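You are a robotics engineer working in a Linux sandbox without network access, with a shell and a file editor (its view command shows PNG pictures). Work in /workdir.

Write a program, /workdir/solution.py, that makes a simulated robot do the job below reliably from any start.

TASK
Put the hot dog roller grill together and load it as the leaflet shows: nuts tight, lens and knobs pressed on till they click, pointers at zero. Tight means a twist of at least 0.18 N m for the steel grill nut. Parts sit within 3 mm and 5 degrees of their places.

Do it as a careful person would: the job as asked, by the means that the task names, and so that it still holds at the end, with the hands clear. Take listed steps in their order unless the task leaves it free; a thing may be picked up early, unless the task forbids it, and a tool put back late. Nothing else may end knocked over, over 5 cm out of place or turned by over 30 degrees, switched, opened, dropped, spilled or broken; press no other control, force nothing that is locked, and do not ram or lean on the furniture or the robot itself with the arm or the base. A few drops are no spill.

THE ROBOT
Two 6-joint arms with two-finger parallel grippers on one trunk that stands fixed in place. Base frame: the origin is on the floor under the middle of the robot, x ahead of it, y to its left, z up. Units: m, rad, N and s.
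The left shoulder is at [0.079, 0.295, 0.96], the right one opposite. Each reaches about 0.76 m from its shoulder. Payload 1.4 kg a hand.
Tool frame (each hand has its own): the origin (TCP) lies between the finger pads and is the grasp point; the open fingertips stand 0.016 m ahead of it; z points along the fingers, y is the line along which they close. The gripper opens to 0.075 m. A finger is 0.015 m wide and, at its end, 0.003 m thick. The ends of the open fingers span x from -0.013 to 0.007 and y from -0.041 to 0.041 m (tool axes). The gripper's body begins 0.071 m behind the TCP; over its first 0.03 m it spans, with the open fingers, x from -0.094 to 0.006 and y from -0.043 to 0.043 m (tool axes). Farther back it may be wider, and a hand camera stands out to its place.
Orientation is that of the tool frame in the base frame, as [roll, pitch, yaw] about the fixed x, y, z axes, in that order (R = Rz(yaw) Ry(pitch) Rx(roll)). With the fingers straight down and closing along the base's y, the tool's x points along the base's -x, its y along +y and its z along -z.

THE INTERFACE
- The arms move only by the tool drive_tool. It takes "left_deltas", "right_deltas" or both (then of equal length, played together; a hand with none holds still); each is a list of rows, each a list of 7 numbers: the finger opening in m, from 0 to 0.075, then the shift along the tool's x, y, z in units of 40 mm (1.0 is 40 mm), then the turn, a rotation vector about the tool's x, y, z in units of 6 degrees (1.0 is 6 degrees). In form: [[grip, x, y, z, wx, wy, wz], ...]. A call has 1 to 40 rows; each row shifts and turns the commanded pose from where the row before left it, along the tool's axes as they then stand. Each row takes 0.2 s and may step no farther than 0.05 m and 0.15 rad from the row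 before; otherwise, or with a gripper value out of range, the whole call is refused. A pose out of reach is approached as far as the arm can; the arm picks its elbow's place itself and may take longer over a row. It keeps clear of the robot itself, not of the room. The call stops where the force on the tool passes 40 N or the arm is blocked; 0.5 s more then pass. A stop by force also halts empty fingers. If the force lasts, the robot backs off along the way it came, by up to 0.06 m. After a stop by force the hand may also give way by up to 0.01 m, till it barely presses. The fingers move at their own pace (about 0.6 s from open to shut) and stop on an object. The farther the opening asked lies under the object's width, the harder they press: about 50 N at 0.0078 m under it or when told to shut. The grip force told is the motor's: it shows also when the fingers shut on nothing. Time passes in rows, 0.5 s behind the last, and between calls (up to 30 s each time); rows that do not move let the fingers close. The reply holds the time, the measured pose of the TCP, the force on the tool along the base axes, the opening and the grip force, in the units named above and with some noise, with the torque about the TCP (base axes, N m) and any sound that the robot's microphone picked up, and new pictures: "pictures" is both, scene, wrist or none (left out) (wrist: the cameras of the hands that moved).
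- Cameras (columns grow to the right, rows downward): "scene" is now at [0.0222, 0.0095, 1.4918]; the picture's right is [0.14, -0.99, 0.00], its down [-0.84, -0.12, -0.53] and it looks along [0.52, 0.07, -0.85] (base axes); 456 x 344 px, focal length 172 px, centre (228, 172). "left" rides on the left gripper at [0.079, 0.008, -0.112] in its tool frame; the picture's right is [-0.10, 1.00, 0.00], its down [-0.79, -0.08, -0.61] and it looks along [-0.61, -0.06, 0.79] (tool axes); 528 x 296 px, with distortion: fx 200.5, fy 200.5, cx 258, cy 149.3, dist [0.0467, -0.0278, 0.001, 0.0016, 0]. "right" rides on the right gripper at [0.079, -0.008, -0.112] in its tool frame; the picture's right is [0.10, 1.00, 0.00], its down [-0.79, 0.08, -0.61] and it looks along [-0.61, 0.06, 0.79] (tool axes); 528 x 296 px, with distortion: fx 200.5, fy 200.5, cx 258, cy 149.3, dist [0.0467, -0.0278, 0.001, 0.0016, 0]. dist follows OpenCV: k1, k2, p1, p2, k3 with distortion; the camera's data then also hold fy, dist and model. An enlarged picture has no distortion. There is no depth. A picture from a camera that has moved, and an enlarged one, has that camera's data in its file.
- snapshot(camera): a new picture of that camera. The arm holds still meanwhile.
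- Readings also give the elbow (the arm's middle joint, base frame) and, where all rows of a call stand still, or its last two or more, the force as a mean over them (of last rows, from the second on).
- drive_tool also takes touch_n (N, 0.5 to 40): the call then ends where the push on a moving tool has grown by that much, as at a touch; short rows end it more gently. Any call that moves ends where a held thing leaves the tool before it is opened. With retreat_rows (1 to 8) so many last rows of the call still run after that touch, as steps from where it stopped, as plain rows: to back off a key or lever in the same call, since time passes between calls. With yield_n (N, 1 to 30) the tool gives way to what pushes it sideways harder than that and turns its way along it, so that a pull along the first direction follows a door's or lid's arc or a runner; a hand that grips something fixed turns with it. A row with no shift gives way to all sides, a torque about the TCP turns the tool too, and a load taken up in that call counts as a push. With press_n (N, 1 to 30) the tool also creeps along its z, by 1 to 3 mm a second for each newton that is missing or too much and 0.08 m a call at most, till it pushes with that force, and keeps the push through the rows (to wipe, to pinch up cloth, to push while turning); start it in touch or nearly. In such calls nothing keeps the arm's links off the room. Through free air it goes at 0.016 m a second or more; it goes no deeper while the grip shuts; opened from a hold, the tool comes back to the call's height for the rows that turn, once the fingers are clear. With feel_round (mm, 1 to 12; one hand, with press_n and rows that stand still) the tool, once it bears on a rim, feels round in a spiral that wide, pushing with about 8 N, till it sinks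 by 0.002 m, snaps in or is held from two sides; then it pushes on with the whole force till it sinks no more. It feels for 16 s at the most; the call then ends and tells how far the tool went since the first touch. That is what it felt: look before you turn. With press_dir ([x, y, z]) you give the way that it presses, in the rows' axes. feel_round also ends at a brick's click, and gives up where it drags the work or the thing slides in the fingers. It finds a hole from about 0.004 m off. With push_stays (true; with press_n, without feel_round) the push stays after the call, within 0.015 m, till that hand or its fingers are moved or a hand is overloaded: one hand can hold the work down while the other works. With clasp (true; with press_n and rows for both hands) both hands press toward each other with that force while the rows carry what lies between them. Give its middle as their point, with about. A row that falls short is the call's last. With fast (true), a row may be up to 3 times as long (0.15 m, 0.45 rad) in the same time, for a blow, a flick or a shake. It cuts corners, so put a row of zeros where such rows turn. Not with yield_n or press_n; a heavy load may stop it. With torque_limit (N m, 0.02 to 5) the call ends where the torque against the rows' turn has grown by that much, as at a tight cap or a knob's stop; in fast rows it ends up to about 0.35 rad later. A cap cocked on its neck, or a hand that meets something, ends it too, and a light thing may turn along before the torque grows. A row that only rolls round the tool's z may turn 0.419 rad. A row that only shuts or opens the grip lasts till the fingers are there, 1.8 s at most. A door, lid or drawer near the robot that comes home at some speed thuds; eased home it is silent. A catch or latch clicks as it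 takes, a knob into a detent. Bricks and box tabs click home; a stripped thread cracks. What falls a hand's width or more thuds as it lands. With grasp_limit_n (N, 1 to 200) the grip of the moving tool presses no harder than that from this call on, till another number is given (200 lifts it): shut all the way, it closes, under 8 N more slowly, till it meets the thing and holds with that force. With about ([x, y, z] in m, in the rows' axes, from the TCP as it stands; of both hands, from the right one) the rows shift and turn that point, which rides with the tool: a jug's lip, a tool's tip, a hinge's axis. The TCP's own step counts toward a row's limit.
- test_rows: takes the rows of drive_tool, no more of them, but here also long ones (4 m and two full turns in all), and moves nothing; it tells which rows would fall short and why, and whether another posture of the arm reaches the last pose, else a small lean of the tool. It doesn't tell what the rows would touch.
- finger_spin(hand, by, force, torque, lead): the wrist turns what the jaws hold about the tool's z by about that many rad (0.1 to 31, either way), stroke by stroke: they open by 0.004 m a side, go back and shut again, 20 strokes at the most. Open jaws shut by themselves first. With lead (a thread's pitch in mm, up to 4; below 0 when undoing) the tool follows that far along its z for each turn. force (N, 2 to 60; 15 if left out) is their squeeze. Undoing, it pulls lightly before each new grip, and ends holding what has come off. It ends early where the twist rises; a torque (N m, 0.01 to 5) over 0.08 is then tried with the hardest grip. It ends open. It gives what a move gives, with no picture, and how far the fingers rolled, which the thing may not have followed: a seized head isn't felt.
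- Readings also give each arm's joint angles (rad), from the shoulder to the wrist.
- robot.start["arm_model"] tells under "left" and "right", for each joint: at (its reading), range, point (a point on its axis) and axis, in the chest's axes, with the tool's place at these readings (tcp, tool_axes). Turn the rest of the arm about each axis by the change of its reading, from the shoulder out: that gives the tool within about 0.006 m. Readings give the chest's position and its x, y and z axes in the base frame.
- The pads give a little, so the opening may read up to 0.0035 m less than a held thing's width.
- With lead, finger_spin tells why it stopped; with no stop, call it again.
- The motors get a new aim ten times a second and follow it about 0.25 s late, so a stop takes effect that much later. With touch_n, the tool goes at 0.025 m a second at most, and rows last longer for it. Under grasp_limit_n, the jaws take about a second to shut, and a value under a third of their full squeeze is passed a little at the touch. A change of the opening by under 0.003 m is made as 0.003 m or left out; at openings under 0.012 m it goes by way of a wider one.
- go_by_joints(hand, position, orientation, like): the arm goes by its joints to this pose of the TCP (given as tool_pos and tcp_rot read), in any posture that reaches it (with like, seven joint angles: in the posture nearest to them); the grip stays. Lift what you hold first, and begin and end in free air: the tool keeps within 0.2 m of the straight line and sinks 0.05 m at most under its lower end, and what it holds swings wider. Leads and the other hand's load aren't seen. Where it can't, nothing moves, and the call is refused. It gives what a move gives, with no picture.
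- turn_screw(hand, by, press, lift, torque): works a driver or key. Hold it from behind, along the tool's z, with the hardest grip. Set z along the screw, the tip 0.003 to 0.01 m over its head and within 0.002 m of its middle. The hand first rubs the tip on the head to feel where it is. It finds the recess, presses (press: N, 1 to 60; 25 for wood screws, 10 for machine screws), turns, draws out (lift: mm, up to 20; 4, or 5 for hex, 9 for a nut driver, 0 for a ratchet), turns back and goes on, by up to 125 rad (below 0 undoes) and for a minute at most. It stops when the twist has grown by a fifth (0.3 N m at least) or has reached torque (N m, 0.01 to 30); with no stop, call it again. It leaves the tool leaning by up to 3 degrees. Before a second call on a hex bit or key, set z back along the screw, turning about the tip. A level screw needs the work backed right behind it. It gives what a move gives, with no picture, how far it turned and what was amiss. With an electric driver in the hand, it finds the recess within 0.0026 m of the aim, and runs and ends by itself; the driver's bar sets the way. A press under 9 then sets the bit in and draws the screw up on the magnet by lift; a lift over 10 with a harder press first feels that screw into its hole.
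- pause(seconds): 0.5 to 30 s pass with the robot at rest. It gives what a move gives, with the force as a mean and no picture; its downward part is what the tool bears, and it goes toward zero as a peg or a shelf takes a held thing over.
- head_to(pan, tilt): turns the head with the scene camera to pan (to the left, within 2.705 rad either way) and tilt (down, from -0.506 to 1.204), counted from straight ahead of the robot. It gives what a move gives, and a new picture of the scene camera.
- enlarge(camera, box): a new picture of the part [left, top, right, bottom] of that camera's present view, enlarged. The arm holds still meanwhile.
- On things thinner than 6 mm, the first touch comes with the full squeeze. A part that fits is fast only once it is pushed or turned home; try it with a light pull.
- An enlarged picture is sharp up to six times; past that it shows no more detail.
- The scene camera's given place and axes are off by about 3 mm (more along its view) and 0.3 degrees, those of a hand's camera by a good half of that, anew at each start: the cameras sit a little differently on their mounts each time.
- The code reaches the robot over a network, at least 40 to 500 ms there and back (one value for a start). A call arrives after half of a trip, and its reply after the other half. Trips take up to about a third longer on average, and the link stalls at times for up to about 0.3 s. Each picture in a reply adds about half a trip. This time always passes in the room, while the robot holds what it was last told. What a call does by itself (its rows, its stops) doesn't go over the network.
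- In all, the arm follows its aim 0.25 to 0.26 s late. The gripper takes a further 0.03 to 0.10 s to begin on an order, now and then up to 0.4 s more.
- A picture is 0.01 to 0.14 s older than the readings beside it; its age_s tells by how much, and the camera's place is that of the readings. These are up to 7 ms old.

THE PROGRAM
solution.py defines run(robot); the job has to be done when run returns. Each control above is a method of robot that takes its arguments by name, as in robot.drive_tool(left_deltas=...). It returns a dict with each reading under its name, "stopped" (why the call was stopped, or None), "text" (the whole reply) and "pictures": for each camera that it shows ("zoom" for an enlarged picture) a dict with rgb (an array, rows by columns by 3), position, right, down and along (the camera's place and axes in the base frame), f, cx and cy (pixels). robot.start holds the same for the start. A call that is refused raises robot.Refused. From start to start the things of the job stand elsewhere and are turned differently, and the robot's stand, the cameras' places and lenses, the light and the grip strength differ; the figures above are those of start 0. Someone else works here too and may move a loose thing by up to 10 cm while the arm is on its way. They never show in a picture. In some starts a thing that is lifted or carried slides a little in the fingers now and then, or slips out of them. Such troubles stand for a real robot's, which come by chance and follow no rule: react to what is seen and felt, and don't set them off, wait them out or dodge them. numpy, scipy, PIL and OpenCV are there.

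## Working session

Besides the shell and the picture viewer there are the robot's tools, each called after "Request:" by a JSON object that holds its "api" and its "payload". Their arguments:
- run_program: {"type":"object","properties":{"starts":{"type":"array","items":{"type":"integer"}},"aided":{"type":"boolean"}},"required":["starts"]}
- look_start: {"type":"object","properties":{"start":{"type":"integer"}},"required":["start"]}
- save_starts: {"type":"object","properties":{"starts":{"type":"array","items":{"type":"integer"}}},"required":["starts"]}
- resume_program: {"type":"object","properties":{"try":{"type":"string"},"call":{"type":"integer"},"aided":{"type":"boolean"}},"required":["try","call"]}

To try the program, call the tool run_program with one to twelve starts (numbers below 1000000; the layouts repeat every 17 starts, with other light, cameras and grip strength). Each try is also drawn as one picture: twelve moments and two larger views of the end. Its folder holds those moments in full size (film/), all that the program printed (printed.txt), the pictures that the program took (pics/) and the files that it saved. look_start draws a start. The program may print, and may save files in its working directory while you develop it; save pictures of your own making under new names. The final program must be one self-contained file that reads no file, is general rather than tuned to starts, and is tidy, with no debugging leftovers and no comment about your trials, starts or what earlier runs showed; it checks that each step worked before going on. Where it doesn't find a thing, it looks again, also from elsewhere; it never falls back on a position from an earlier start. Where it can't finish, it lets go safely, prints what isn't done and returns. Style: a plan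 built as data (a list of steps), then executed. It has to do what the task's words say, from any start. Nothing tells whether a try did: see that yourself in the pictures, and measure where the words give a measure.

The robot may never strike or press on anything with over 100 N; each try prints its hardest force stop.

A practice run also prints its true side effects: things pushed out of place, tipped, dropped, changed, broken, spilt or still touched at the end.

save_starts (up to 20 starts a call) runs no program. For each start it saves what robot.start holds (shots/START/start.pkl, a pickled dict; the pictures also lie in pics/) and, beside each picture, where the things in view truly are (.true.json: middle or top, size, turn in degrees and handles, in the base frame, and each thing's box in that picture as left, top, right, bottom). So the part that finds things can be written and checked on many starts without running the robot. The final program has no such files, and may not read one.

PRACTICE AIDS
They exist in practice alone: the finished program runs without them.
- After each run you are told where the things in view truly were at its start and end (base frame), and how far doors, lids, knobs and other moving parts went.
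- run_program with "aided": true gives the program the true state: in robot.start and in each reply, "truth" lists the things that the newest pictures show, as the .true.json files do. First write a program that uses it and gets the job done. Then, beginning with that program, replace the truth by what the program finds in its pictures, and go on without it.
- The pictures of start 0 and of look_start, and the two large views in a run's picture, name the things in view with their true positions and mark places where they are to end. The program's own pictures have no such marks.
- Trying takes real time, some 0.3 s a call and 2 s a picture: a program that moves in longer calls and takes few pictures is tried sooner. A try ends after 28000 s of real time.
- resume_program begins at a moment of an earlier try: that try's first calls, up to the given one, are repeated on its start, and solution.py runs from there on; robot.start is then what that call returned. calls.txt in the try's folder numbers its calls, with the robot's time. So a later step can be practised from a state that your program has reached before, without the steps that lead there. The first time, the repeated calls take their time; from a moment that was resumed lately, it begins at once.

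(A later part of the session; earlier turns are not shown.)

```bash
cd /workdir; cat src/i_scene.py
```

```text
# ---------------------------------------------------------------- the scene

NEIGHBOURS = neighbours_shape()


@dataclass(eq=False)
class Thing:
    kind: Kind
    T: np.ndarray
    doubt: np.ndarray  # covariance of T
    placed: bool = False
    astray: bool = False  # it lies on the grill, but not as it should
    fast: bool = False  # it has snapped onto its post
    misses: int = 0  # how often a hand has not found it where it seemed to be
    blocks: int = 0  # how often it has not gone into its place
    slides: int = 0  # how often it has had to be slid
    unsure: bool = False  # it may have fallen over, and no hand has had a close look yet

    def fallen(self):
        return bool(self.kind.falls) and self.T[2, 2] < UPRIGHT

    def opening(self):
        """The opening (mm) at which the fingers come down around it."""
        return self.kind.width + (5 if self.astray else 2 * self.kind.play)


class Scene:
    """Where everything is believed to be."""

    def __init__(self, grill, leaflet):
        self.grill, self.leaflet, self.things = grill, leaflet, []
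        self.mistakes, self.vain = [], []  # where things were wrongly seen; poses at which a hand has failed
        self.fixtures = [(LEAFLET, leaflet), (NEIGHBOURS, leaflet)]

    def loose(self, kind):
        """The things of a kind that are still to be placed; one that is astray or fallen comes before all others."""
        things = [thing for thing in self.things if thing.kind is kind and not thing.placed]
        return [thing for thing in things if thing.astray] or [thing for thing in things if thing.fallen()] or things

    def stands(self, kind):
        """The places in which things of a kind were laid out."""
        return [T for shape, T in self.fixtures if shape is kind.stand]

    def move_grill(self, T):
        for thing in self.things:
            if thing.placed or thing.astray:
                thing.T = T @ inv(self.grill) @ thing.T
        self.grill = T

    def solids(self, but=()):
        things = [(thing.kind.shape, thing.T) for thing in self.things if thing not in but]
        return [(GRILL, self.grill), *self.fixtures, *things]

    @contextmanager
    def supposing(self, thing, T, *shapes):
        """For a while, the thing lies at T and further shapes are in the way."""
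        before = thing.T, self.fixtures
        thing.T, self.fixtures = T, self.fixtures + [(shape, np.eye(4)) for shape in shapes]
        try:
            yield
        finally:
            thing.T, self.fixtures = before

    def gap(self, points, most, but=()):
        """For each set of points, its least distance from the table and from all that stands on it."""
        flat = points.reshape(-1, 3)
        gaps = np.minimum(flat[:, 2] - TABLE_Z + MM, most)
        for shape, T in self.solids(but):
            corners = apply(T, np.concatenate(shape.corners))
            near = np.flatnonzero(flat[:, 2] < corners[:, 2].max() + most)
            gaps[near] = np.minimum(gaps[near], shape.gap(apply(inv(T), flat[near]), most))
        return gaps.reshape(points.shape[:-1]).min(axis=-1, initial=most)

    def room(self, thing, poses, most):
        """The room beside a thing at each of many poses on the table."""
        return self.gap(apply(shifted(poses, most * EZ), thing.kind.shape.surface()), most, [thing])

    def clearance(self, arm, q, opening, most=0.008, but=()):
        """The room around the arm and what it holds, at each set of joint readings."""
        elbow, wrist, tool = (arm.base(arm.x) @ T for T in links(arm.side, q + arm.x[arm.JOINTS] + arm.x[arm.PLAY]))
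        parts = [(apply(tool, finger_points(opening)), 0), (apply(tool, body_points(opening)), 0.008),
                 (np.linspace(elbow[:, :3, 3], wrist[:, :3, 3], 6, axis=1), 0.045)]
        if arm.held and arm.held not in but:
            parts.append((apply(tool @ arm.in_hand(), arm.held.kind.shape.surface()), 0))
        return np.min([self.gap(points, most + bulk, [arm.held, *but]) - bulk for points, bulk in parts], axis=0)

    def opening_for(self, arm, q, thing):
        """The widest of the openings at which the fingers around a thing have the most room."""
        openings = (thing.kind.width + np.linspace(5, 2 * thing.kind.play, 6)) * MM
        rooms = np.array([self.clearance(arm, q[None], opening, 0.003, [thing])[0] for opening in openings])
        return openings[rooms > rooms.max() - 0.5 * MM][-1]

    def spots(self, but=()):
        """Points on the table, 3 mm apart, where nothing known stands."""
        x, y = np.arange(-0.338, 0.19, 0.003), np.arange(-0.53, 0.53, 0.003)
        spots = apply(self.leaflet, np.c_[tuple(grid(x, y, [0]))])
        for shape, T in self.solids()[:2]:
            spots = spots[shape.gap(apply(inv(T), spots + 0.02 * EZ), 0.01) > 0.005]
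        for T in self.mistakes:
            spots = spots[norm((spots - T[:3, 3])[:, :2]) > 0.008]
        for thing in self.things:
            spots = spots if thing in but else spots[~covered(thing.kind, thing.T, spots)]
        return spots

    def places(self, thing, near):
        """Poses on the table, around a point, at which a thing would lie clear of all else."""
        x, y, yaw = grid(*[np.arange(-0.18, 0.181, 0.015)] * 2, np.arange(0, thing.kind.period or 1, 15) * DEG)
        places = at(x + near[0], y + near[1], TABLE_Z + thing.kind.lie()[2, 3]) @ turn(EZ, yaw)
        places = places[(inv(self.leaflet) @ places)[:, 0, 3] > thing.kind.face[0] * MM - 0.34]
        corners = apply(shifted(places, 0.008 * EZ), np.concatenate(thing.kind.shape.corners)[:8])
        places = places[self.gap(corners, 0.008, [thing]) > 0.006]
        return places[self.room(thing, places, 0.008) > 0.006]


# ---------------------------------------------------------------- planning

def route(scene, arm, goal):
    """A way in joint space to the goal that draws the arm up and in as far as it needs to stay clear."""
    ends = np.array([arm.q, goal])
    drawn_in = (READY - ends) * (0, 1, 1, 1, 1, 0)
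    best = None
    for shares in itertools.product((0, 0.2, 0.45, 0.8), repeat=2):
        if best and sum(shares) > best[0]:
            continue
        path = np.array([ends[0], *(ends + drawn_in * np.array(shares)[:, None]), ends[1]])
        q = np.concatenate([np.linspace(a, b, n, endpoint=False) for a, b, n in zip(path, path[1:], (4, 22, 4))])
        tools = forward(arm.side, np.r_[ends, q])[:, :3, 3]
        wanted = np.minimum(0.035, 0.004 + 0.3 * norm(tools[2:, None] - tools[:2]).min(axis=1))
        short = (wanted - scene.clearance(arm, q, max(arm.opening, arm.width), 0.035)).clip(0)
        cost = sum(shares) + ((short / 0.005) ** 2).sum()
        if not best or cost < best[0]:
            best = cost, path[1:]
    return best[1]


def rate_tools(scene, arm, tools, opening, lift, but=(), least=4, brushing=np.inf):
    """The cost of bringing the open hand down to each of many poses; infinite out of reach.

    The arm has to have least mm of its range left; brushing is the cost of a finger's touching something.
    """
    flat = tools.reshape(-1, 4, 4)
    q, room = arm.solve(flat)
    room = np.minimum(room, arm.solve(shifted(flat, lift * MM * EZ))[1] + 0.003) / MM
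    costs = np.full(len(flat), np.inf)
    rows = np.flatnonzero(room > least)
    rows = rows[off_body(arm.side, q[rows])]
    for part in np.array_split(rows, len(rows) // 300 + 1) if len(rows) else ():
        clear = scene.clearance(arm, q[part], opening * MM, but=but) / MM
        costs[part] = 0.1 * (6 - clear).clip(0) ** 2 + np.where(clear > 0.3, 0, brushing) + 25 / room[part]
        for vain in scene.vain:
            costs[part] += 7 * np.exp(-norm(offset(vain, flat[part]) / np.repeat((0.02, 25 * DEG), 3)) ** 2)
    return costs.reshape(tools.shape[:-2])


def lean(tools):
    """How far (degrees) the line between the fingers is from level."""
    return np.abs(np.arcsin(tools[..., 2, 1].clip(-1, 1))) / DEG


def cheapest(tools, costs):
    """For each hold (the last axis of costs), its best pose of the tool and the cost of that."""
    tools, costs = tools.reshape(-1, *tools.shape[-3:]), costs.reshape(-1, costs.shape[-1])
    best = costs.argmin(axis=0), np.arange(costs.shape[1])
    return tools[best], costs[best]


def rate_drops(scene, arm, thing, home, holds, **limits):
    """For each hold, the best pose of the tool with the thing at home, and its cost."""
    kind, held = thing.kind, arm.held
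    tools = home @ kind.twins[:, None] @ holds
    with scene.supposing(thing, home):
        arm.held = None
        costs = rate_tools(scene, arm, tools, kind.width + 5, kind.entry + 8, **limits)
        arm.held = held
    return cheapest(tools, costs + (lean(tools) / 25) ** 2)


def rate_picks(scene, arm, thing, holds):
    """For each hold, the best pose of the tool on the thing where it lies, and its cost."""
    kind = thing.kind
    pads = pose(p=apply(holds, [(0, 0, 0.01)])[:, 0])
    gripped = thing.T @ kind.twins[:, None, None] @ pads @ kind.twists[:, None] @ inv(pads)
    tools = gripped @ holds
    costs = rate_tools(scene, arm, tools, thing.opening(), 20, brushing=10 if thing.astray else np.inf)
    costs += (lean(tools) / 20) ** 2
    costs += (norm(offset(np.eye(4), kind.twists))[:, None] / (15 * DEG)) ** 2
    twisted = np.isfinite(costs) & (norm(offset(np.eye(4), kind.twists)) > DEG)[:, None]
    costs[twisted] += np.where(scene.room(thing, gripped[twisted], 5 * MM) > 0, 0, np.inf)
    return cheapest(tools, costs)


def short_of_middle(holds):
    """How far each hold lies from the middle of the thing, toward the side from which the hand comes."""
    return np.einsum("ij,ij->i", holds[:, :3, 3], unit(holds[:, :3, 0] * (1, 1, 0)))


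def rate_holds(holds):
    """Holds near the middle of a thing and from above are the surer ones."""
    return (short_of_middle(holds) / 0.04) ** 2 + (np.arccos(-holds[:, 2, 2]) / (35 * DEG)) ** 2


@dataclass
class Choice:
    """The holds among which an arm may choose, and what each costs."""
    arm: Arm
    holds: np.ndarray
    costs: np.ndarray

    def best(self, count, outer=False):
        """The cheapest holds; with outer, those that leave room for a second hand come first."""
        order = np.argsort(self.costs - 100 * outer * short_of_middle(self.holds))
        order = order[:min(count, np.isfinite(self.costs).sum())]
        return Choice(self.arm, self.holds[order], self.costs[order])

    def reach(self, kind, poses):
        """For each pose of a thing, the room that is left in the arm's range at the easiest of the holds."""
        return np.array([self.arm.solve(T @ kind.twins[:, None] @ self.holds)[1].max() for T in poses])


@dataclass
class Grasp:
    arm: Arm
    thing: Thing
    hold: np.ndarray
    tool: np.ndarray
    cost: float


@dataclass
class Relay:
    """One hand takes a thing as it can and brings it to a place, where the next takes it as it should."""
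    first: Grasp
    tool: np.ndarray
    second: Choice
    in_air: bool
    cost: float


@dataclass
class Pull:
    """A shut fingertip comes down at the tool pose start and draws a thing along by the shift way, to the pose end."""
    arm: Arm
    thing: Thing
    start: np.ndarray
    way: np.ndarray
    push: float
    end: np.ndarray
    cost: float


def least(plans):
    """The cheapest of the plans that can be carried out, or None."""
    return min([plan for plan in plans if plan and np.isfinite(plan.cost)], key=lambda plan: plan.cost, default=None)


def final_holds(scene, arm, thing, home):
    """The holds with which an arm can put a thing at home."""
    holds = thing.kind.holds
    return Choice(arm, holds, rate_holds(holds) + rate_drops(scene, arm, thing, home, holds)[1]).best(160)


def plan_grasp(scene, thing, choice):
    if not len(choice.holds):
        return None
    tools, costs = rate_picks(scene, choice.arm, thing, choice.holds)
    i = (costs + choice.costs).argmin()
    return least([Grasp(choice.arm, thing, choice.holds[i], tools[i], costs[i] + choice.costs[i])])


def plan_relay(scene, giver, thing, second, in_air):
    """The best way to set a thing down elsewhere on the table, or to pass it from hand to hand in the air."""
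    kind = thing.kind
    if not len(second.holds) or (giver is second.arm if in_air else kind.stand):
        return None
    first = Choice(giver, kind.holds, rate_picks(scene, giver, thing, kind.holds)[1] + rate_holds(kind.holds))
    first, taker = first.best(12 if in_air else 40, in_air), second.best(20, in_air)
    if not len(first.holds):
        return None
    x, y, yaw = grid((0.34, 0.4), (-0.06, 0, 0.06), (-20, 0, 20))
    places = at(x, y, TABLE_Z + 0.18) @ turn(EZ, (90 + yaw) * DEG) if in_air else scene.places(thing, thing.T[:, 3])
    reach = np.minimum(first.reach(kind, places), taker.reach(kind, places))
    order = np.argsort(norm(places[:, :2, 3] - thing.T[:2, 3]) - 15 * np.minimum(reach, 0.03))
    relays = []
    for place in places[order[reach[order] > 0.004][:40]]:
        tools, costs = rate_drops(scene, giver, thing, place, first.holds)
        for i in np.argsort(costs + first.costs)[:4 if in_air else 1]:
            if np.isfinite(costs[i]):
                hand = [arm_shape(giver.side, inverse(giver.side, tools[i])[0], kind.width * MM)] * in_air
                with scene.supposing(thing, place, *hand):
                    grasp = plan_grasp(scene, thing, taker)
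                if grasp:
                    grasp, cost = plan_grasp(scene, thing, Choice(giver, first.holds[[i]], first.costs[[i]])), grasp.cost
                    relays.append(Relay(grasp, tools[i], second, in_air, first.costs[i] + costs[i] + cost))
        if len(relays) > 11:
            break
    return least(relays)


def rate_upright_tools(scene, arm, thing, poses, holds):
    """For each hold, the best pose of the tool, from above, on a thing at any of the poses; and its cost."""
    tools = poses[:, None] @ holds
    costs, fair = np.full(tools.shape[:2], np.inf), (lean(tools) < 5) & (tools[..., 2, 2] < -0.55)
    costs[fair] = rate_tools(scene, arm, tools[fair], thing.opening(), 20, [thing])
    return cheapest(tools, costs + (lean(tools) / 4) ** 2 + (1 + tools[..., 2, 2]) ** 2 * 10)


def turnings(scene, arm, thing, lies):
    """For each lie, the best way to take a fallen thing and to set it down so nearby, or None."""
    angle, depth = grid(np.arange(-180, 180, 5), (0, 3, 6))
    holds = at(z=thing.kind.waist * MM) @ turn(EY, angle * DEG) @ FINGERS_DOWN @ at(z=(depth - TIP_Z) * MM)
    picks, costs = rate_upright_tools(scene, arm, thing, thing.T @ ALL_ROUND, holds)
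    able = np.isfinite(costs)
    holds, picks, costs = holds[able], picks[able], (costs + (6 - depth) / 3)[able]
    places = scene.places(thing, thing.T[:, 3])
    places = places[np.argsort(norm(places[:, :2, 3] - thing.T[:2, 3]))[:90:15]]
    for lie in lies if len(holds) and len(places) else ():
        poses = (places[:, None] @ at(z=MM) @ lie).reshape(-1, 4, 4)
        drops, more = rate_upright_tools(scene, arm, thing, np.r_[poses, poses @ turn(EZ, np.pi)], holds)
        i = (costs + more).argmin()
        yield least([Relay(Grasp(arm, thing, holds[i], picks[i], 0), drops[i], None, False, costs[i] + more[i])])


def plan_righting(scene, arms, thing):
    """The best way to stand a fallen thing up, or else to lay it on its side so that it can be stood up next."""
    def stand_up():
        lies = [ALL_ROUND[::2] @ thing.kind.lie(askew) for askew in (0, 10, 20)]
        relays = [replace(relay, cost=relay.cost + 3 * i) for arm in arms
                  for i, relay in enumerate(turnings(scene, arm, thing, lies)) if relay]
        return least(relays)

    def on_side():
        lies = ALL_ROUND[::3, None] @ [thing.kind.lie(angle) for angle in (90, 100)]
        relays = [relay for arm in arms for relay in turnings(scene, arm, thing, lies) if relay]
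        for relay in sorted(relays, key=lambda relay: relay.cost):
            with scene.supposing(thing, relay.tool @ inv(relay.first.hold)):
                if stand_up():
                    return relay
        return None

    return stand_up() or on_side()


def fingertip_poses(arm, point, tilts, turns):
    """Poses of the shut hand, tilted away from the shoulder, with its lowest corner on a point; and their costs."""
    side, tilt, roll = grid((-25, 0, 25), tilts, turns)
    toward = np.arctan2(*(point - shoulder(arm.side))[1::-1])
    tools = turn(EZ, toward + side * DEG) @ FINGERS_DOWN @ turn(EY, -tilt * DEG) @ turn(EZ, roll * DEG)
    corners = apply(tools, finger_points(0)[:20])
    lowest = corners[np.arange(len(tools)), corners[..., 2].argmin(axis=1)]
    return shifted(tools, point - lowest), (tilt / 45) ** 4 + (side / 40) ** 2


def drawn(T, catch, way, radius):
    """The poses that a thing passes as it slides on the table, caught at a point of its own and drawn along way."""
    poses, step = [T], way / 8
    for _ in range(8):
        r = T[:3, :3] @ catch
        shift = (radius ** 2 * step + (r @ step) * r) / (radius ** 2 + r @ r)
        T = nudged(T, np.r_[shift, np.cross(r, shift) / radius ** 2])
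        poses.append(T)
    return np.array(poses)


def ways_to_draw(arm, thing):
    """Where a fingertip comes down, its way, how hard it presses on top (0 at an edge) and the poses that result."""
    kind, radius = thing.kind, 0.62 * np.hypot(*thing.kind.face[:2]) * MM
    for (*catch, x, y), slant, far in itertools.product(kind.catches, (-15, 0, 15), (0.02, 0.035, 0.05, 0.07, 0.1)):
        point, inward = apply(thing.T, catch), thing.T[:3, :3] @ (x, y, 0)
        way = far * apply(turn(EZ, slant * DEG), inward if x or y else unit((shoulder(arm.side) - point) * (1, 1, 0)))
        poses = drawn(thing.T, np.multiply(catch, (1, 1, 0)), way, radius)
        if not (x or y):
            yield point, way, 4, poses
        elif poses[-1, :3, :3] @ (x, y, 0) @ way > np.cos(30 * DEG) * far:
            yield point - 0.01 * unit(way), way + 0.008 * unit(way), 0, poses


def plan_pull(scene, arm, thing, final):
    """The pull after which a thing is best to take, or else the one that brings it nearest."""
    kind, options, pulls = thing.kind, [], []
    anyhow = Choice(arm, kind.holds, rate_holds(kind.holds) + 10)
    tilted = Choice(arm, kind.holds, np.abs(np.arccos(-kind.holds[:, 2, 2]) - 35 * DEG)).best(30)
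    for point, way, push, poses in ways_to_draw(arm, thing):
        reach = [min(choice.reach(kind, poses[-1:])[0], 0.025) for choice in (final, tilted) if len(choice.holds)]
        options.append((10 * norm(way) + 3 * push - np.mean(reach) * 150, point, way, push, poses))
    for cost, point, way, push, poses in sorted(options, key=lambda option: option[0]):
        room = scene.room(thing, poses[1:], 5 * MM).min()
        if room < min(MM, scene.room(thing, poses[:1], 5 * MM)[0]):
            continue
        turns = (-60, -45, -30, 30, 45, 60) if push else (-90, -60, 0, 60, 90)
        tools, costs = fingertip_poses(arm, point, np.arange(20, 66, 5), turns)
        for shift in (0 * way, way):
            costs = costs + rate_tools(scene, arm, shifted(tools, shift), 0, 15, [thing]) / 2
        if np.isfinite(costs.min()):
            with scene.supposing(thing, poses[-1]):
                grasp = plan_grasp(scene, thing, final) or plan_grasp(scene, thing, anyhow)
            cost += costs.min() - room / (3 * MM) + (grasp.cost if grasp else 40) / 2
            pulls.append(Pull(arm, thing, tools[costs.argmin()], way, push, poses[-1], cost))
        if len(pulls) == 16:
            break
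    return least(pulls)


def plan_fetch(scene, arms, things, home, lenience):
    """The next thing to do to get one of the things into a hand that can put it at home."""
    if things[0].fallen():
        return plan_righting(scene, arms, things[0])
    finals = [final_holds(scene, arm, things[0], home) for arm in arms]
    allowed = min(final.costs.min(initial=np.inf) for final in finals) + lenience
    grasp = least(plan_grasp(scene, thing, final) for thing in things for final in finals)
    if grasp and grasp.cost < allowed + 8:
        return grasp
    if things[0].astray:
        return grasp
    ways = list(itertools.product(things, arms, finals))
    relay = least(plan_relay(scene, arm, thing, final, False) for thing, arm, final in ways)
    if not relay and not grasp:
        relay = least(plan_relay(scene, arm, thing, final, True) for thing, arm, final in ways)
    if relay and relay.cost < allowed + 20:
        return relay
    return least(plan_pull(scene, arm, thing, final) for thing, arm, final in ways if arm is final.arm) or grasp or relay


def plan_press(scene, arm, thing, top):
    """The pose at which an arm's shut fingertips best press on the top of a thing."""
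    tools, costs = fingertip_poses(arm, top, (15, 20, 25), [0])
    costs = costs * 10 + rate_tools(scene, arm, tools, 0, 20, [thing]) + 3 * (not arm.calibrated)
    return Grasp(arm, thing, None, tools[costs.argmin()], costs.min() + norm(arm.tool()[:3, 3] - top))


def plan_strokes(scene, arm, nut):
    """The longest clockwise stroke about a nut's axis that the hand can make, as poses of the tool."""
    tilt, yaw = np.arange(10, 41, 5), np.arange(56, -57, -8)
    toward = np.arctan2(*(nut.T[:3, 3] - shoulder(arm.side))[1::-1]) / DEG
    tools = at(*nut.T[:3, 3]) @ pinch((0, 0, 12), toward + yaw, tilt[:, None], 5)
    able = np.isfinite(rate_tools(scene, arm, tools, 50, 10, [nut], 9))
    runs = [list(run) for row in zip(tools, able) for ok, run in itertools.groupby(zip(*row), lambda p: p[1]) if ok]
    return np.array([tool for tool, _ in max(runs, key=len, default=[])])
```

```bash
cd /workdir; cat src/f_kinds.py src/d_vision.py
```

```text
# ---------------------------------------------------------------- the kinds of parts, and finding them

TABLE_Z = 0.74
UPRIGHT = np.cos(30 * DEG)
GRILL, LEAFLET = grill_shape(), leaflet_shape()

# Ranges of brightness, green to red and blue to red, each as a multiple of the table's.
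BLACK = (0.05, 0.62), (1.02, 1.5), (1.22, 2.6)
STEEL = (0.55, 2.0), (0.9, 1.5), (1.15, 2.3)
MEAT = (0.85, 2.0), (0.45, 0.82), (0.15, 0.8)
AMBER = (0.95, 2.0), (0.68, 1.1), (0.0, 0.7)


def pinches(xs, y, z, depth, tilts, yaws=(0,)):
    """Grasps at points along a part's x, with the fingers depth below z (mm, degrees)."""
    x, yaw, tilt = grid(xs, yaws, tilts)
    return pinch((x, y, z), yaw, tilt, depth)


def rolls(angles):
    return (turn(EZ, [[0], [np.pi]]) @ turn(EX, np.asarray(angles) * DEG)).reshape(-1, 4, 4)


def twists(yaws, leans):
    yaw, lean = grid(yaws, leans)
    return turn(EZ, yaw * DEG) @ turn(EX, lean * DEG)


def catches(length, width, outward, top=()):
    """Points (x, y, z) where a fingertip can catch a rectangle, and the way (x, y) that it then moves them, if fixed."""
    sides = [(x * length, j * width, 6, 0, j) for x in np.arange(-0.8, 0.9, 0.2) for j in SIGNS]
    ends = [(j * length, y * width, 6, j, 0) for y in ((-0.6, 0, 0.6) if width > 30 else [0]) for j in SIGNS]
    tops = [(x * length, 0, z, 0, 0) for x in (-0.72, 0.72) for z in top]
    return np.array(sides + ends + tops) * (MM, MM, MM, outward, outward)


@dataclass(eq=False)
class Kind:
    """A kind of part. Sizes are in mm, angles in degrees, forces in N."""
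    name: str
    count: int
    shape: Shape
    colour: tuple
    face: tuple  # half the length and width of the face that shows from above, and its height
    period: float  # the turn about the upright after which it looks the same; 0 if it is round
    holds: np.ndarray  # poses of the tool on it
    twins: np.ndarray  # turns that leave it the same
    width: float  # between the fingers
    play: float  # room between each finger and the part as they come
    entry: float  # how high over its place it first meets the grill; 0 if it is let go over its place
    weight: float
    proud: float = 0  # how high over its place it rests until it is fastened
    shallower: float = 0  # how much higher the fingers have to take it on the grill
    squeeze: float = 200
    plain: float = 0.52  # the least share of its edges that a picture of it shows
    slack: float = 0  # how far it can slide either way along its length, between the grill's walls
    leeway: float = 2.8  # how far off its place it may seem to be, once it is put there
    stand: Shape = None  # what it is laid out on
    rest: float = 0  # height of its origin over the table, as it is laid out
    twists: np.ndarray = field(default_factory=lambda: np.eye(4)[None])  # turns that closing fingers may give it
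    catches: np.ndarray = ()
    falls: tuple = ()  # the angles by which a small round part may come to lie tipped over
    waist: float = 0  # the height at which the fingers then take it

    def lie(self, angle=0):
        """Its pose as it rests on level ground at the origin, tipped by the angle."""
        T = turn(EY, angle * DEG) @ at(z=-self.waist * MM)
        return pose(T[:3, :3], (T[0, 3], 0, T[2, 3] - apply(T, np.concatenate(self.shape.corners))[:, 2].min()))


TILTS = np.r_[-30:10:10, 10:46:5]
ALL_ROUND = turn(EZ, np.arange(0, 360, 10) * DEG)
PAN = Kind("drip pan", 1, pan_shape(), BLACK, face=(86, 65, 16), period=180,
           holds=np.r_[pinches(np.arange(-75, 76, 15), -64.25, 16, 9.5, TILTS, (0, 180)),
                       turn(EZ, 90 * DEG) @ pinches(np.arange(-54, 55, 18), -85.25, 16, 9.5, TILTS, (0, 180))],
           twins=rolls([0]), width=2, play=10, entry=40, weight=1.4, shallower=3.5, plain=0.46, slack=4,
           leeway=5, twists=twists((0, -12, 12), (0, 8, 16)), catches=catches(84, 63, 1))
ROLLER = Kind("roller", 5, roller_shape(), STEEL, face=(88, 11, 0), period=180,
              holds=pinches((-32, -24), 0, 0, 7, TILTS), twins=rolls(np.arange(-48, 49, 6)), width=22, play=7,
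              entry=17, weight=1.3, plain=0.36, stand=rack_shape(), rest=20)
COVER = Kind("axle cover", 2, cover_shape(), BLACK, face=(76, 20, 8), period=180,
             holds=pinches(np.arange(-68, 65, 8), 0, 12, 8.5, TILTS), twins=rolls([0]), width=40, play=16, entry=26,
             weight=0.8, twists=twists(np.arange(-30, 31, 6), [0]), catches=catches(76, 20, -1, [COVER_HEIGHT]))
NUT = Kind("nut", 2, nut_shape(), STEEL, face=(14, 14, 15), period=0, holds=pinches([0], 0, 12, 6, TILTS),
           twins=ALL_ROUND, width=29.5, play=7, entry=14, weight=0.4, proud=6, plain=0.42, leeway=4,
           falls=(45, 90, 180), waist=12)
LENS = Kind("lens", 1, lens_shape(), AMBER, face=(10, 10, 9), period=0, holds=pinches([0], 0, 6, 2.5, TILTS),
            twins=ALL_ROUND, width=21, play=7, entry=9, weight=0.05, proud=1, falls=(90, 180), waist=7)
KNOB = Kind("knob", 2, knob_shape(), BLACK, face=(15, 15, 12), period=0,
            holds=pinches([0], 0, 12, 7, TILTS, np.arange(0, 360, 10)), twins=np.eye(4)[None], width=29.5, play=7,
            entry=12, weight=0.15, proud=1.5, plain=0.45, falls=(90, 180), waist=11)
GUARD = Kind("splash guard", 1, guard_shape(), STEEL, face=(90, 4, 71), period=180,
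             holds=pinches(np.arange(-70, 71, 10), 0, 76, 13, TILTS), twins=rolls([0]), width=6, play=12, entry=30,
             weight=1.0, plain=0.36, stand=holder_shape(), rest=4)
WIENER = Kind("wiener", 4, wiener_shape(), MEAT, face=(73, 10, 0), period=180,
              holds=pinches((-40, -20, -10), 0, 0, 4, TILTS), twins=rolls(np.arange(-42, 43, 6)), width=20, play=6,
              entry=0, weight=0.45, squeeze=4, stand=tray_shape(), rest=16)
KINDS = PAN, WIENER, COVER, ROLLER, NUT, KNOB, LENS, GUARD


def nearest_twin(kind, T, near):
    """Among the poses at which a thing looks as it does at T, the nearest to another pose."""
    return T @ kind.twins[norm(offset(T @ kind.twins, near)[:, 3:]).argmin()]


def colour_mask(view, colour):
    rgb = cv2.blur(view.rgb, (3, 3)).astype(np.float32) + 1
    traits = np.dstack([rgb[..., 0], rgb[..., 1] / rgb[..., 0], rgb[..., 2] / rgb[..., 0]])
    wood = (rgb[..., 0] > 90) & (np.abs(traits[..., 1:] - (0.76, 0.48)) < 0.11).all(axis=2)
    low, high = np.array(colour).T * np.median(traits[wood], axis=0)
    return cv2.GaussianBlur(((traits > low) & (traits < high)).all(axis=2).astype(np.float32), (0, 0), 2)


def propose(kind, view, spots, screens):
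    """For each spot that it may rest on, the pose at which the kind's colour and edges fit best, and how well."""
    mask = colour_mask(view, kind.colour)
    length, width, height = kind.face
    tops = spots[::2] + (kind.rest + height) * MM * EZ
    for pixel in view.project(tops[view.hidden(tops, screens)]).astype(int).tolist():
        cv2.circle(mask, pixel, 4, 0.4, -1)
    face = np.c_[tuple(grid(np.linspace(-0.8, 0.8, 5) * (length - 3), np.array([-0.5, 0.5]) * width, [height]))] * MM

    def tint(poses, probes):
        u, v = np.clip(np.rint(view.project(apply(poses, probes))), 0, view.size - 1).astype(int).T
        return mask[v, u].mean(axis=0)

    poses = shifted(pose(p=spots), kind.rest * MM * EZ)
    poses = poses[tint(poses, face * (10 / length, 1, 1)) > 0.35]
    blocks = np.unique(poses[:, :2, 3] // 0.15, axis=0, return_inverse=True)[1].ravel()
    turns = turn(EZ, np.arange(0, kind.period or 1, 3) * DEG)
    scores = np.zeros((len(turns), len(poses)))
    for score, T in zip(scores, turns):
        tints = tint(poses @ T, face)
        for block in np.unique(blocks[tints > 0.55]):
            chosen = (blocks == block) & (tints > 0.55)
            edges = rate_poses(kind.shape, poses[chosen] @ T, [view], reach=3, spacing=length / 6)
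            score[chosen] = edges * np.sqrt(tints[chosen])
    return poses @ turns[scores.argmax(axis=0)], scores.max(axis=0)


def covered(kind, T, spots):
    """Which spots on the table lie under a thing of this kind at T, or close to it."""
    return (np.abs(apply(inv(level(T, 0)), spots)[:, :2]) < np.add(kind.face[:2], 14) * MM).all(axis=1)


def pointing(kind, view, T):
    """The turn about its own axis that takes a knob at T to where its pointer shows. Other things need none."""
    if kind is not KNOB or T[2, 2] < UPRIGHT:
        return np.eye(4)
    angles = np.arange(360) * DEG
    bar = np.c_[tuple(grid(np.arange(5, 11.6, 0.5), (-0.8, 0, 0.8), [22.1]))] * MM
    bright = view.sample(view.image[..., 0], view.project(apply(T @ turn(EZ, angles), bar))).mean(axis=1)
    if bright.max() < np.median(bright) + 45:
        return np.eye(4)
    weights = (2 * bright - bright.max() - np.median(bright)).clip(0) * (np.cos(angles - angles[bright.argmax()]) > 0.9)
    return turn(EZ, np.angle(weights @ np.exp(1j * angles)))


def search(kind, view, spots, screens, count, stands=()):
    """The poses of up to count things of the kind at some of the spots. Those in a row or a known stand are likelier."""
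    poses, scores = propose(kind, view, spots, screens)
    found = []
    for _ in range(count + 7 if kind.stand else count + 4):
        if np.any(scores > 0.2):
            T, score = poses[scores.argmax()], scores.max()
            scores[covered(kind, T, poses[:, :3, 3])] = 0
            fit = locate(kind.shape, T, resting(kind, T, 4, 2), [view], screens, samples=600)
            found.append((fit.share * score ** 0.5 * (fit.count > 8), fit.T @ pointing(kind, view, fit.T)))
    if kind.stand:
        row = stands or [T for rating, T in found if rating > 0.3]
        mates = [sum(in_row(T, other) for other in row) for _, T in found]
        found = [(rating + (0.08 if n > max(mates) / 2 else -0.04), T) for (rating, T), n in zip(found, mates)]
    return [T for rating, T in sorted(found, key=lambda f: -f[0])[:count] if rating > (0.28 if kind.period else 0.38)]


def novelties(view, before, spots, screens):
    """The few spots at which a small thing seems to lie in a view, where an earlier view shows none."""
    now, then = (np.log(cv2.GaussianBlur(v.rgb.astype(np.float32), (0, 0), 1) + 20) for v in (view, before))
    change = now - then - np.median(now - then, axis=(0, 1))
    odd = norm(now - np.log(cv2.medianBlur(view.rgb, 61) + 20.0))
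    mask = cv2.GaussianBlur((np.minimum(norm(change), odd) / 0.4).clip(0, 1).astype(np.float32), (0, 0), 6)
    middles = spots + 0.012 * EZ
    scores = mask[tuple(view.project(middles[::3]).clip(0, view.size - 1).astype(int).T[::-1])]
    middles, found = middles[::3], []
    scores = scores * ~view.hidden(middles, screens)
    while scores.max() > 0.3 and len(found) < 8:
        found.append((scores.max(), middles[scores.argmax()] - 0.012 * EZ))
        scores[norm(middles - middles[scores.argmax()]) < 0.03] = 0
    return found


def in_row(T, other):
    """Whether two long things lie side by side, as in one stand."""
    between = inv(T) @ other
    return abs(between[0, 3]) < 0.018 and abs(between[1, 3]) < 0.215 and abs(between[1, 0]) < 0.09


def resting(kind, T, shift_mm, turn_deg):
    """Covariance of the pose of a thing that lies on the table or in its stand."""
    if kind.falls and abs(T[2, 2]) < UPRIGHT:
        return spread((shift_mm, shift_mm, 0.4), (2, 2, 4 * turn_deg))
    turns = 2.5 if kind is GUARD else 0.3, 0.3, turn_deg if kind.period else 0.01
    return spread((shift_mm, shift_mm, 0.4), turns, T)


# ---------------------------------------------------------------- fitting shapes to pictures

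def camera_pose(picture):
    axes = np.array([picture["right"], picture["down"], picture["along"]], float).T
    return pose(Rotation.from_matrix(axes).as_matrix(), picture["position"])


class View:
    """One picture without distortion, and the pose of its camera in the frame of the work.

    Screens are (shape, pose, margin) of whatever may hide things.
    """

    def __init__(self, picture, camera=None):
        self.camera = camera_pose(picture) if camera is None else camera
        self.f = picture["f"]
        self.centre = np.array([picture["cx"], picture["cy"]]) - 0.5
        self.rgb = np.ascontiguousarray(picture["rgb"][..., :3])
        if picture.get("dist") is not None:
            K = np.array([[self.f, 0, self.centre[0]], [0, self.f, self.centre[1]], [0, 0, 1]])
            size = self.rgb.shape[1::-1]
            maps = cv2.initUndistortRectifyMap(K, np.array(picture["dist"], float), None, K, size, cv2.CV_32FC1)
            self.rgb = cv2.remap(self.rgb, *maps, cv2.INTER_LINEAR, borderMode=cv2.BORDER_REPLICATE)
        self.size = np.array(self.rgb.shape[1::-1])
        mix = np.array([[0.33, 0.5, 0.17], [0.6, -0.6, 0], [0.35, 0.35, -0.7]], np.float32)
        tone = 255 * (self.rgb.astype(np.float32) / 255) ** 0.8
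        self.image = cv2.GaussianBlur(tone @ mix.T, (0, 0), 0.8)
        self.maps, self.screens = {}, []

    def project(self, points):
        c = apply(inv(self.camera), points)
        return c[..., :2] / np.maximum(c[..., 2:], 1e-3) * self.f + self.centre

    def rays(self, pixels):
        d = (np.asarray(pixels, float) - self.centre) / self.f
        return np.concatenate([d, np.ones_like(d[..., :1])], axis=-1) @ self.camera[:3, :3].T

    def at_height(self, pixels, z):
        d = self.rays(pixels)
        return self.camera[:3, 3] + d * ((z - self.camera[2, 3]) / d[..., 2:])

    def holds(self, pixels, margin=3):
        return np.all((pixels >= margin) & (pixels <= self.size - 1 - margin), axis=-1)

    def hidden(self, points, screens=()):
        """Which points lie behind the given screens or the view's own."""
        hidden = np.zeros(len(points), bool)
        for shape, T, margin in [*screens, *self.screens]:
            hidden[~hidden] = shape.hides(apply(inv(T), self.camera[:3, 3]), apply(inv(T), points[~hidden]), margin)
        return hidden

    def sample(self, image, pixels):
        flat = pixels.reshape(len(pixels), -1, 2).astype(np.float32)
        out = cv2.remap(image, flat[..., 0], flat[..., 1], cv2.INTER_LINEAR, borderMode=cv2.BORDER_REPLICATE)
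        return out.reshape(pixels.shape[:-1] + image.shape[2:])

    def edge_maps(self, reach):
        """For each of 12 directions, how clear an edge across it lies near each pixel (0 to 1)."""
        if None not in self.maps:
            gx, gy = (cv2.Sobel(self.image, cv2.CV_32F, i, 1 - i) / 8 for i in (1, 0))
            xx, xy, yy = (cv2.GaussianBlur((a * b).sum(axis=2), (0, 0), 1.0)
                          for a, b in ((gx, gx), (gx, gy), (gy, gy)))
            strength = np.sqrt(np.hypot(xx - yy, 2 * xy))
            angle = 0.5 * np.arctan2(2 * xy, xx - yy)
            crest = strength / (cv2.dilate(strength, np.ones((5, 5), np.uint8)) + 0.3)
            clear = crest ** 2 * strength ** 2 / (strength ** 2 + 6.0)
            self.maps[None] = [clear * np.cos(angle - k * np.pi / 12) ** 16 for k in range(12)]
        if reach not in self.maps:
            disc = cv2.getStructuringElement(cv2.MORPH_ELLIPSE, (2 * reach + 1,) * 2)
            self.maps[reach] = np.array([cv2.GaussianBlur(cv2.dilate(m, disc), (0, 0), 0.5 + 0.6 * reach)
                                         for m in self.maps[None]])
        return self.maps[reach]

    def normals(self, points, steps):
        pixels = self.project(points)
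        along = self.project(points + steps) - pixels
        return pixels, unit(along[..., ::-1] * (1, -1)), norm(along)

    def visible(self, shape, T, screens=(), spacing=5.0):
        """Evenly spaced edge points of the shape at T that this picture shows, in the shape's frame."""
        eye = apply(inv(T), self.camera[:3, 3])
        points, steps = shape.edges(eye)
        pixels, _, length = self.normals(apply(T, points), steps @ T[:3, :3].T)
        ahead = apply(inv(self.camera) @ T, points)[:, 2] > 0.02
        run = np.cumsum(length * (self.holds(pixels) & ahead)) // spacing
        keep = np.flatnonzero(np.diff(run, prepend=0) > 0)
        keep = keep[~shape.hides(eye, points[keep], -0.15 * MM)]
        keep = keep[~self.hidden(apply(T, points[keep]), screens)]
        return points[keep], steps[keep]

    def nearest_edges(self, pixels, normals, reach):
        """Along each normal: how far off the likeliest edge lies, and how clear it is (0 to 1)."""
        n = int(np.ceil(reach)) + 2
        s = np.arange(-n, n + 1.0)
        tangents = normals[:, ::-1] * (1, -1)
        patch = self.sample(self.image, pixels[:, None, None] + s[:, None, None] * normals[:, None, None]
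                            + np.array([-1.5, 0, 1.5])[:, None] * tangents[:, None, None])
        profile = patch.mean(axis=2)
        slope = norm(profile[:, 2:] - profile[:, :-2]) / 2
        askew = norm(patch[:, 2:-2, 2] - patch[:, 2:-2, 0]) / 3
        before, here, after = slope[:, :-2], slope[:, 1:-1], slope[:, 2:]
        clear = here ** 2 / (here ** 2 + 6.0) * (here >= before) * (here > after) * (askew < 0.6 * here)
        place = s[2:-2] + 0.5 * (after - before) / np.maximum(2 * here - before - after, 1e-6) * (clear > 0)
        best = np.argmax(clear * here ** 0.3 * np.exp(-2 * (place / reach) ** 2), axis=1)
        rows = np.arange(len(pixels))
        return place[rows, best], clear[rows, best] * self.holds(pixels)


class Fit:
    """A pose found in pictures, its covariance, and the share of its edges that the pictures bear out."""

    def __init__(self, T, covariance, share, count):
        self.T, self.covariance, self.share, self.count = T, covariance, share, count


def rate_poses(shape, poses, views, screens=(), reach=2, spacing=8.0, like=None):
    """How well the edges of the shape meet the pictures' edges at each of many like poses."""
    total, count = np.zeros(len(poses)), 0
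    for view in views:
        points, steps = view.visible(shape, poses[len(poses) // 2] if like is None else like, screens, spacing)
        if not len(points):
            continue
        maps = view.edge_maps(reach)
        for i in range(0, len(poses), 2000):
            turns = poses[i:i + 2000, :3, :3].transpose(0, 2, 1)
            pixels, normals, _ = view.normals(points @ turns + poses[i:i + 2000, None, :3, 3], steps @ turns)
            k = np.rint(np.arctan2(normals[..., 1], normals[..., 0]) * 12 / np.pi).astype(int) % 12
            u, v = np.clip(np.rint(pixels), 0, view.size - 1).astype(int).transpose(2, 0, 1)
            total[i:i + 2000] += np.where(view.holds(pixels), maps[k, v, u], 0.2).sum(axis=1)
        count += len(points)
    return total / max(count, 1)


def refine(shape, T, views, prior, covariance, screens=(), reaches=(8, 6, 4, 3, 2.5, 2, 2), spacing=5.0):
    """Pull the shape's edges onto the pictures' edges, from T on, held near the prior pose."""
    weight_of_prior = np.linalg.inv(covariance)
    for i, reach in enumerate(reaches):
        if i % 3 == 0:
            seen = [view.visible(shape, T, screens, spacing) for view in views]
        rows, errors, clears = [np.zeros((0, 6))], [np.zeros(0)], [np.zeros(0)]
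        for view, (points, steps) in zip(views, seen):
            if len(points):
                world = apply(T, points)
                pixels, normals, _ = view.normals(world, steps @ T[:3, :3].T)
                error, clear = view.nearest_edges(pixels, normals, reach)
                rows.append(pixel_rates(view, world, pixels, normals, T[:3, 3]))
                errors.append(error)
                clears.append(clear)
        J, error, clear = np.concatenate(rows), np.concatenate(errors), np.concatenate(clears)
        away, d = offset(prior, T), np.zeros(6)
        for _ in range(4):
            left = error - J @ d
            w = clear / (1 + (left / (0.35 * reach)) ** 2) ** 2 / (0.6 * reach) ** 2
            information = J.T @ (J * w[:, None]) + weight_of_prior
            d = np.linalg.solve(information, J.T @ (w * error) - weight_of_prior @ away)
        T = nudged(T, d)
    share = np.mean(clear * np.exp(-(left / 1.2) ** 2)) if len(error) else 0.0
    return Fit(T, np.linalg.inv(information), share, len(error))


def pixel_rates(view, points, pixels, normals, centre):
    """How each pixel moves along its normal as the points are nudged about centre."""
    R = view.camera[:3, :3]
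    depth = (points - view.camera[:3, 3]) @ R[:, 2]
    pull = np.c_[normals * view.f, -((pixels - view.centre) * normals).sum(axis=1)] / depth[:, None] @ R.T
    return np.c_[pull, np.cross(points - centre, pull)]


def locate(shape, prior, covariance, views, screens=(), enough=0.72, samples=2000):
    """Search the poses that the covariance allows around the prior, and refine the best of them."""
    first = refine(shape, prior, views, prior, covariance, screens)
    if first.share >= enough or not first.count:
        return first
    random = np.random.default_rng(0)
    values, vectors = np.linalg.eigh(covariance)
    root = vectors * np.sqrt(np.maximum(values, 0))
    kept = np.zeros((1, 6))
    for scale, reach in ((1.0, 6), (0.4, 3), (0.15, 2)):
        z = np.r_[kept, kept[random.integers(len(kept), size=samples)] + scale * random.normal(size=(samples, 6))]
        poses = nudged(prior, z @ root.T)
        score = rate_poses(shape, poses, views, screens, reach, 14.0, prior) - 0.003 * (z ** 2).sum(axis=1)
        best = np.argsort(-score)[:20]
        kept = z[best]
    fits = [refine(shape, T, views, prior, covariance, screens) for T in poses[best[:3]]]
    whiten = np.linalg.inv(root)
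    return max([first, *fits], key=lambda fit: fit.share - 0.003 * norm(whiten @ offset(prior, fit.T)) ** 2)


def zoom_box(wide, points, most):
    """The part of a wide view, of its own proportions, that shows the points; at most so many times enlarged."""
    points = points[apply(inv(wide.camera), points)[:, 2] > 0.02]
    pixels = np.clip(wide.project(points), 0, wide.size) if len(points) else np.array([(0, 0), wide.size])
    low, high = pixels.min(axis=0), pixels.max(axis=0)
    size = wide.size * np.clip(((high - low) / wide.size).max(), 1 / most, 0.9)
    corner = np.clip((low + high - size) / 2, 0, wide.size - size)
    return [int(c) for c in (*corner, *(corner + size))]


def padded(points, margin):
    return (np.reshape(points, (-1, 1, 3)) + margin * np.r_[np.eye(3), -np.eye(3)]).reshape(-1, 3)


def stitch(views, frame, x, y):
    """One picture, from straight above at 1 mm a pixel, of the ranges x and y of a frame, out of views with one eye."""
    eye = apply(inv(frame), views[0].camera[:3, 3])
    rows, columns = np.arange(x[1], x[0], -MM), np.arange(y[1], y[0], -MM)
    points = apply(frame, np.c_[tuple(grid(rows, columns, [0]))]).reshape(len(rows), -1, 3)
    total, weight = np.zeros(points.shape, np.float32), np.full(points.shape[:2] + (1,), 1e-6, np.float32)
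    for view in views:
        pixels = view.project(points)
        inside = np.minimum(pixels, view.size - 1 - pixels).min(axis=2, keepdims=True).clip(0, 60) ** 2
        total += inside * view.sample(view.rgb, pixels)
        weight += inside
    picture = dict(rgb=(total / weight).astype(np.uint8), f=eye[2] / MM,
                   cx=(y[1] - eye[1]) / MM + 0.5, cy=(x[1] - eye[0]) / MM + 0.5)
    return View(picture, frame @ pose(np.array([-EY, -EX, -EZ]).T, eye))
```

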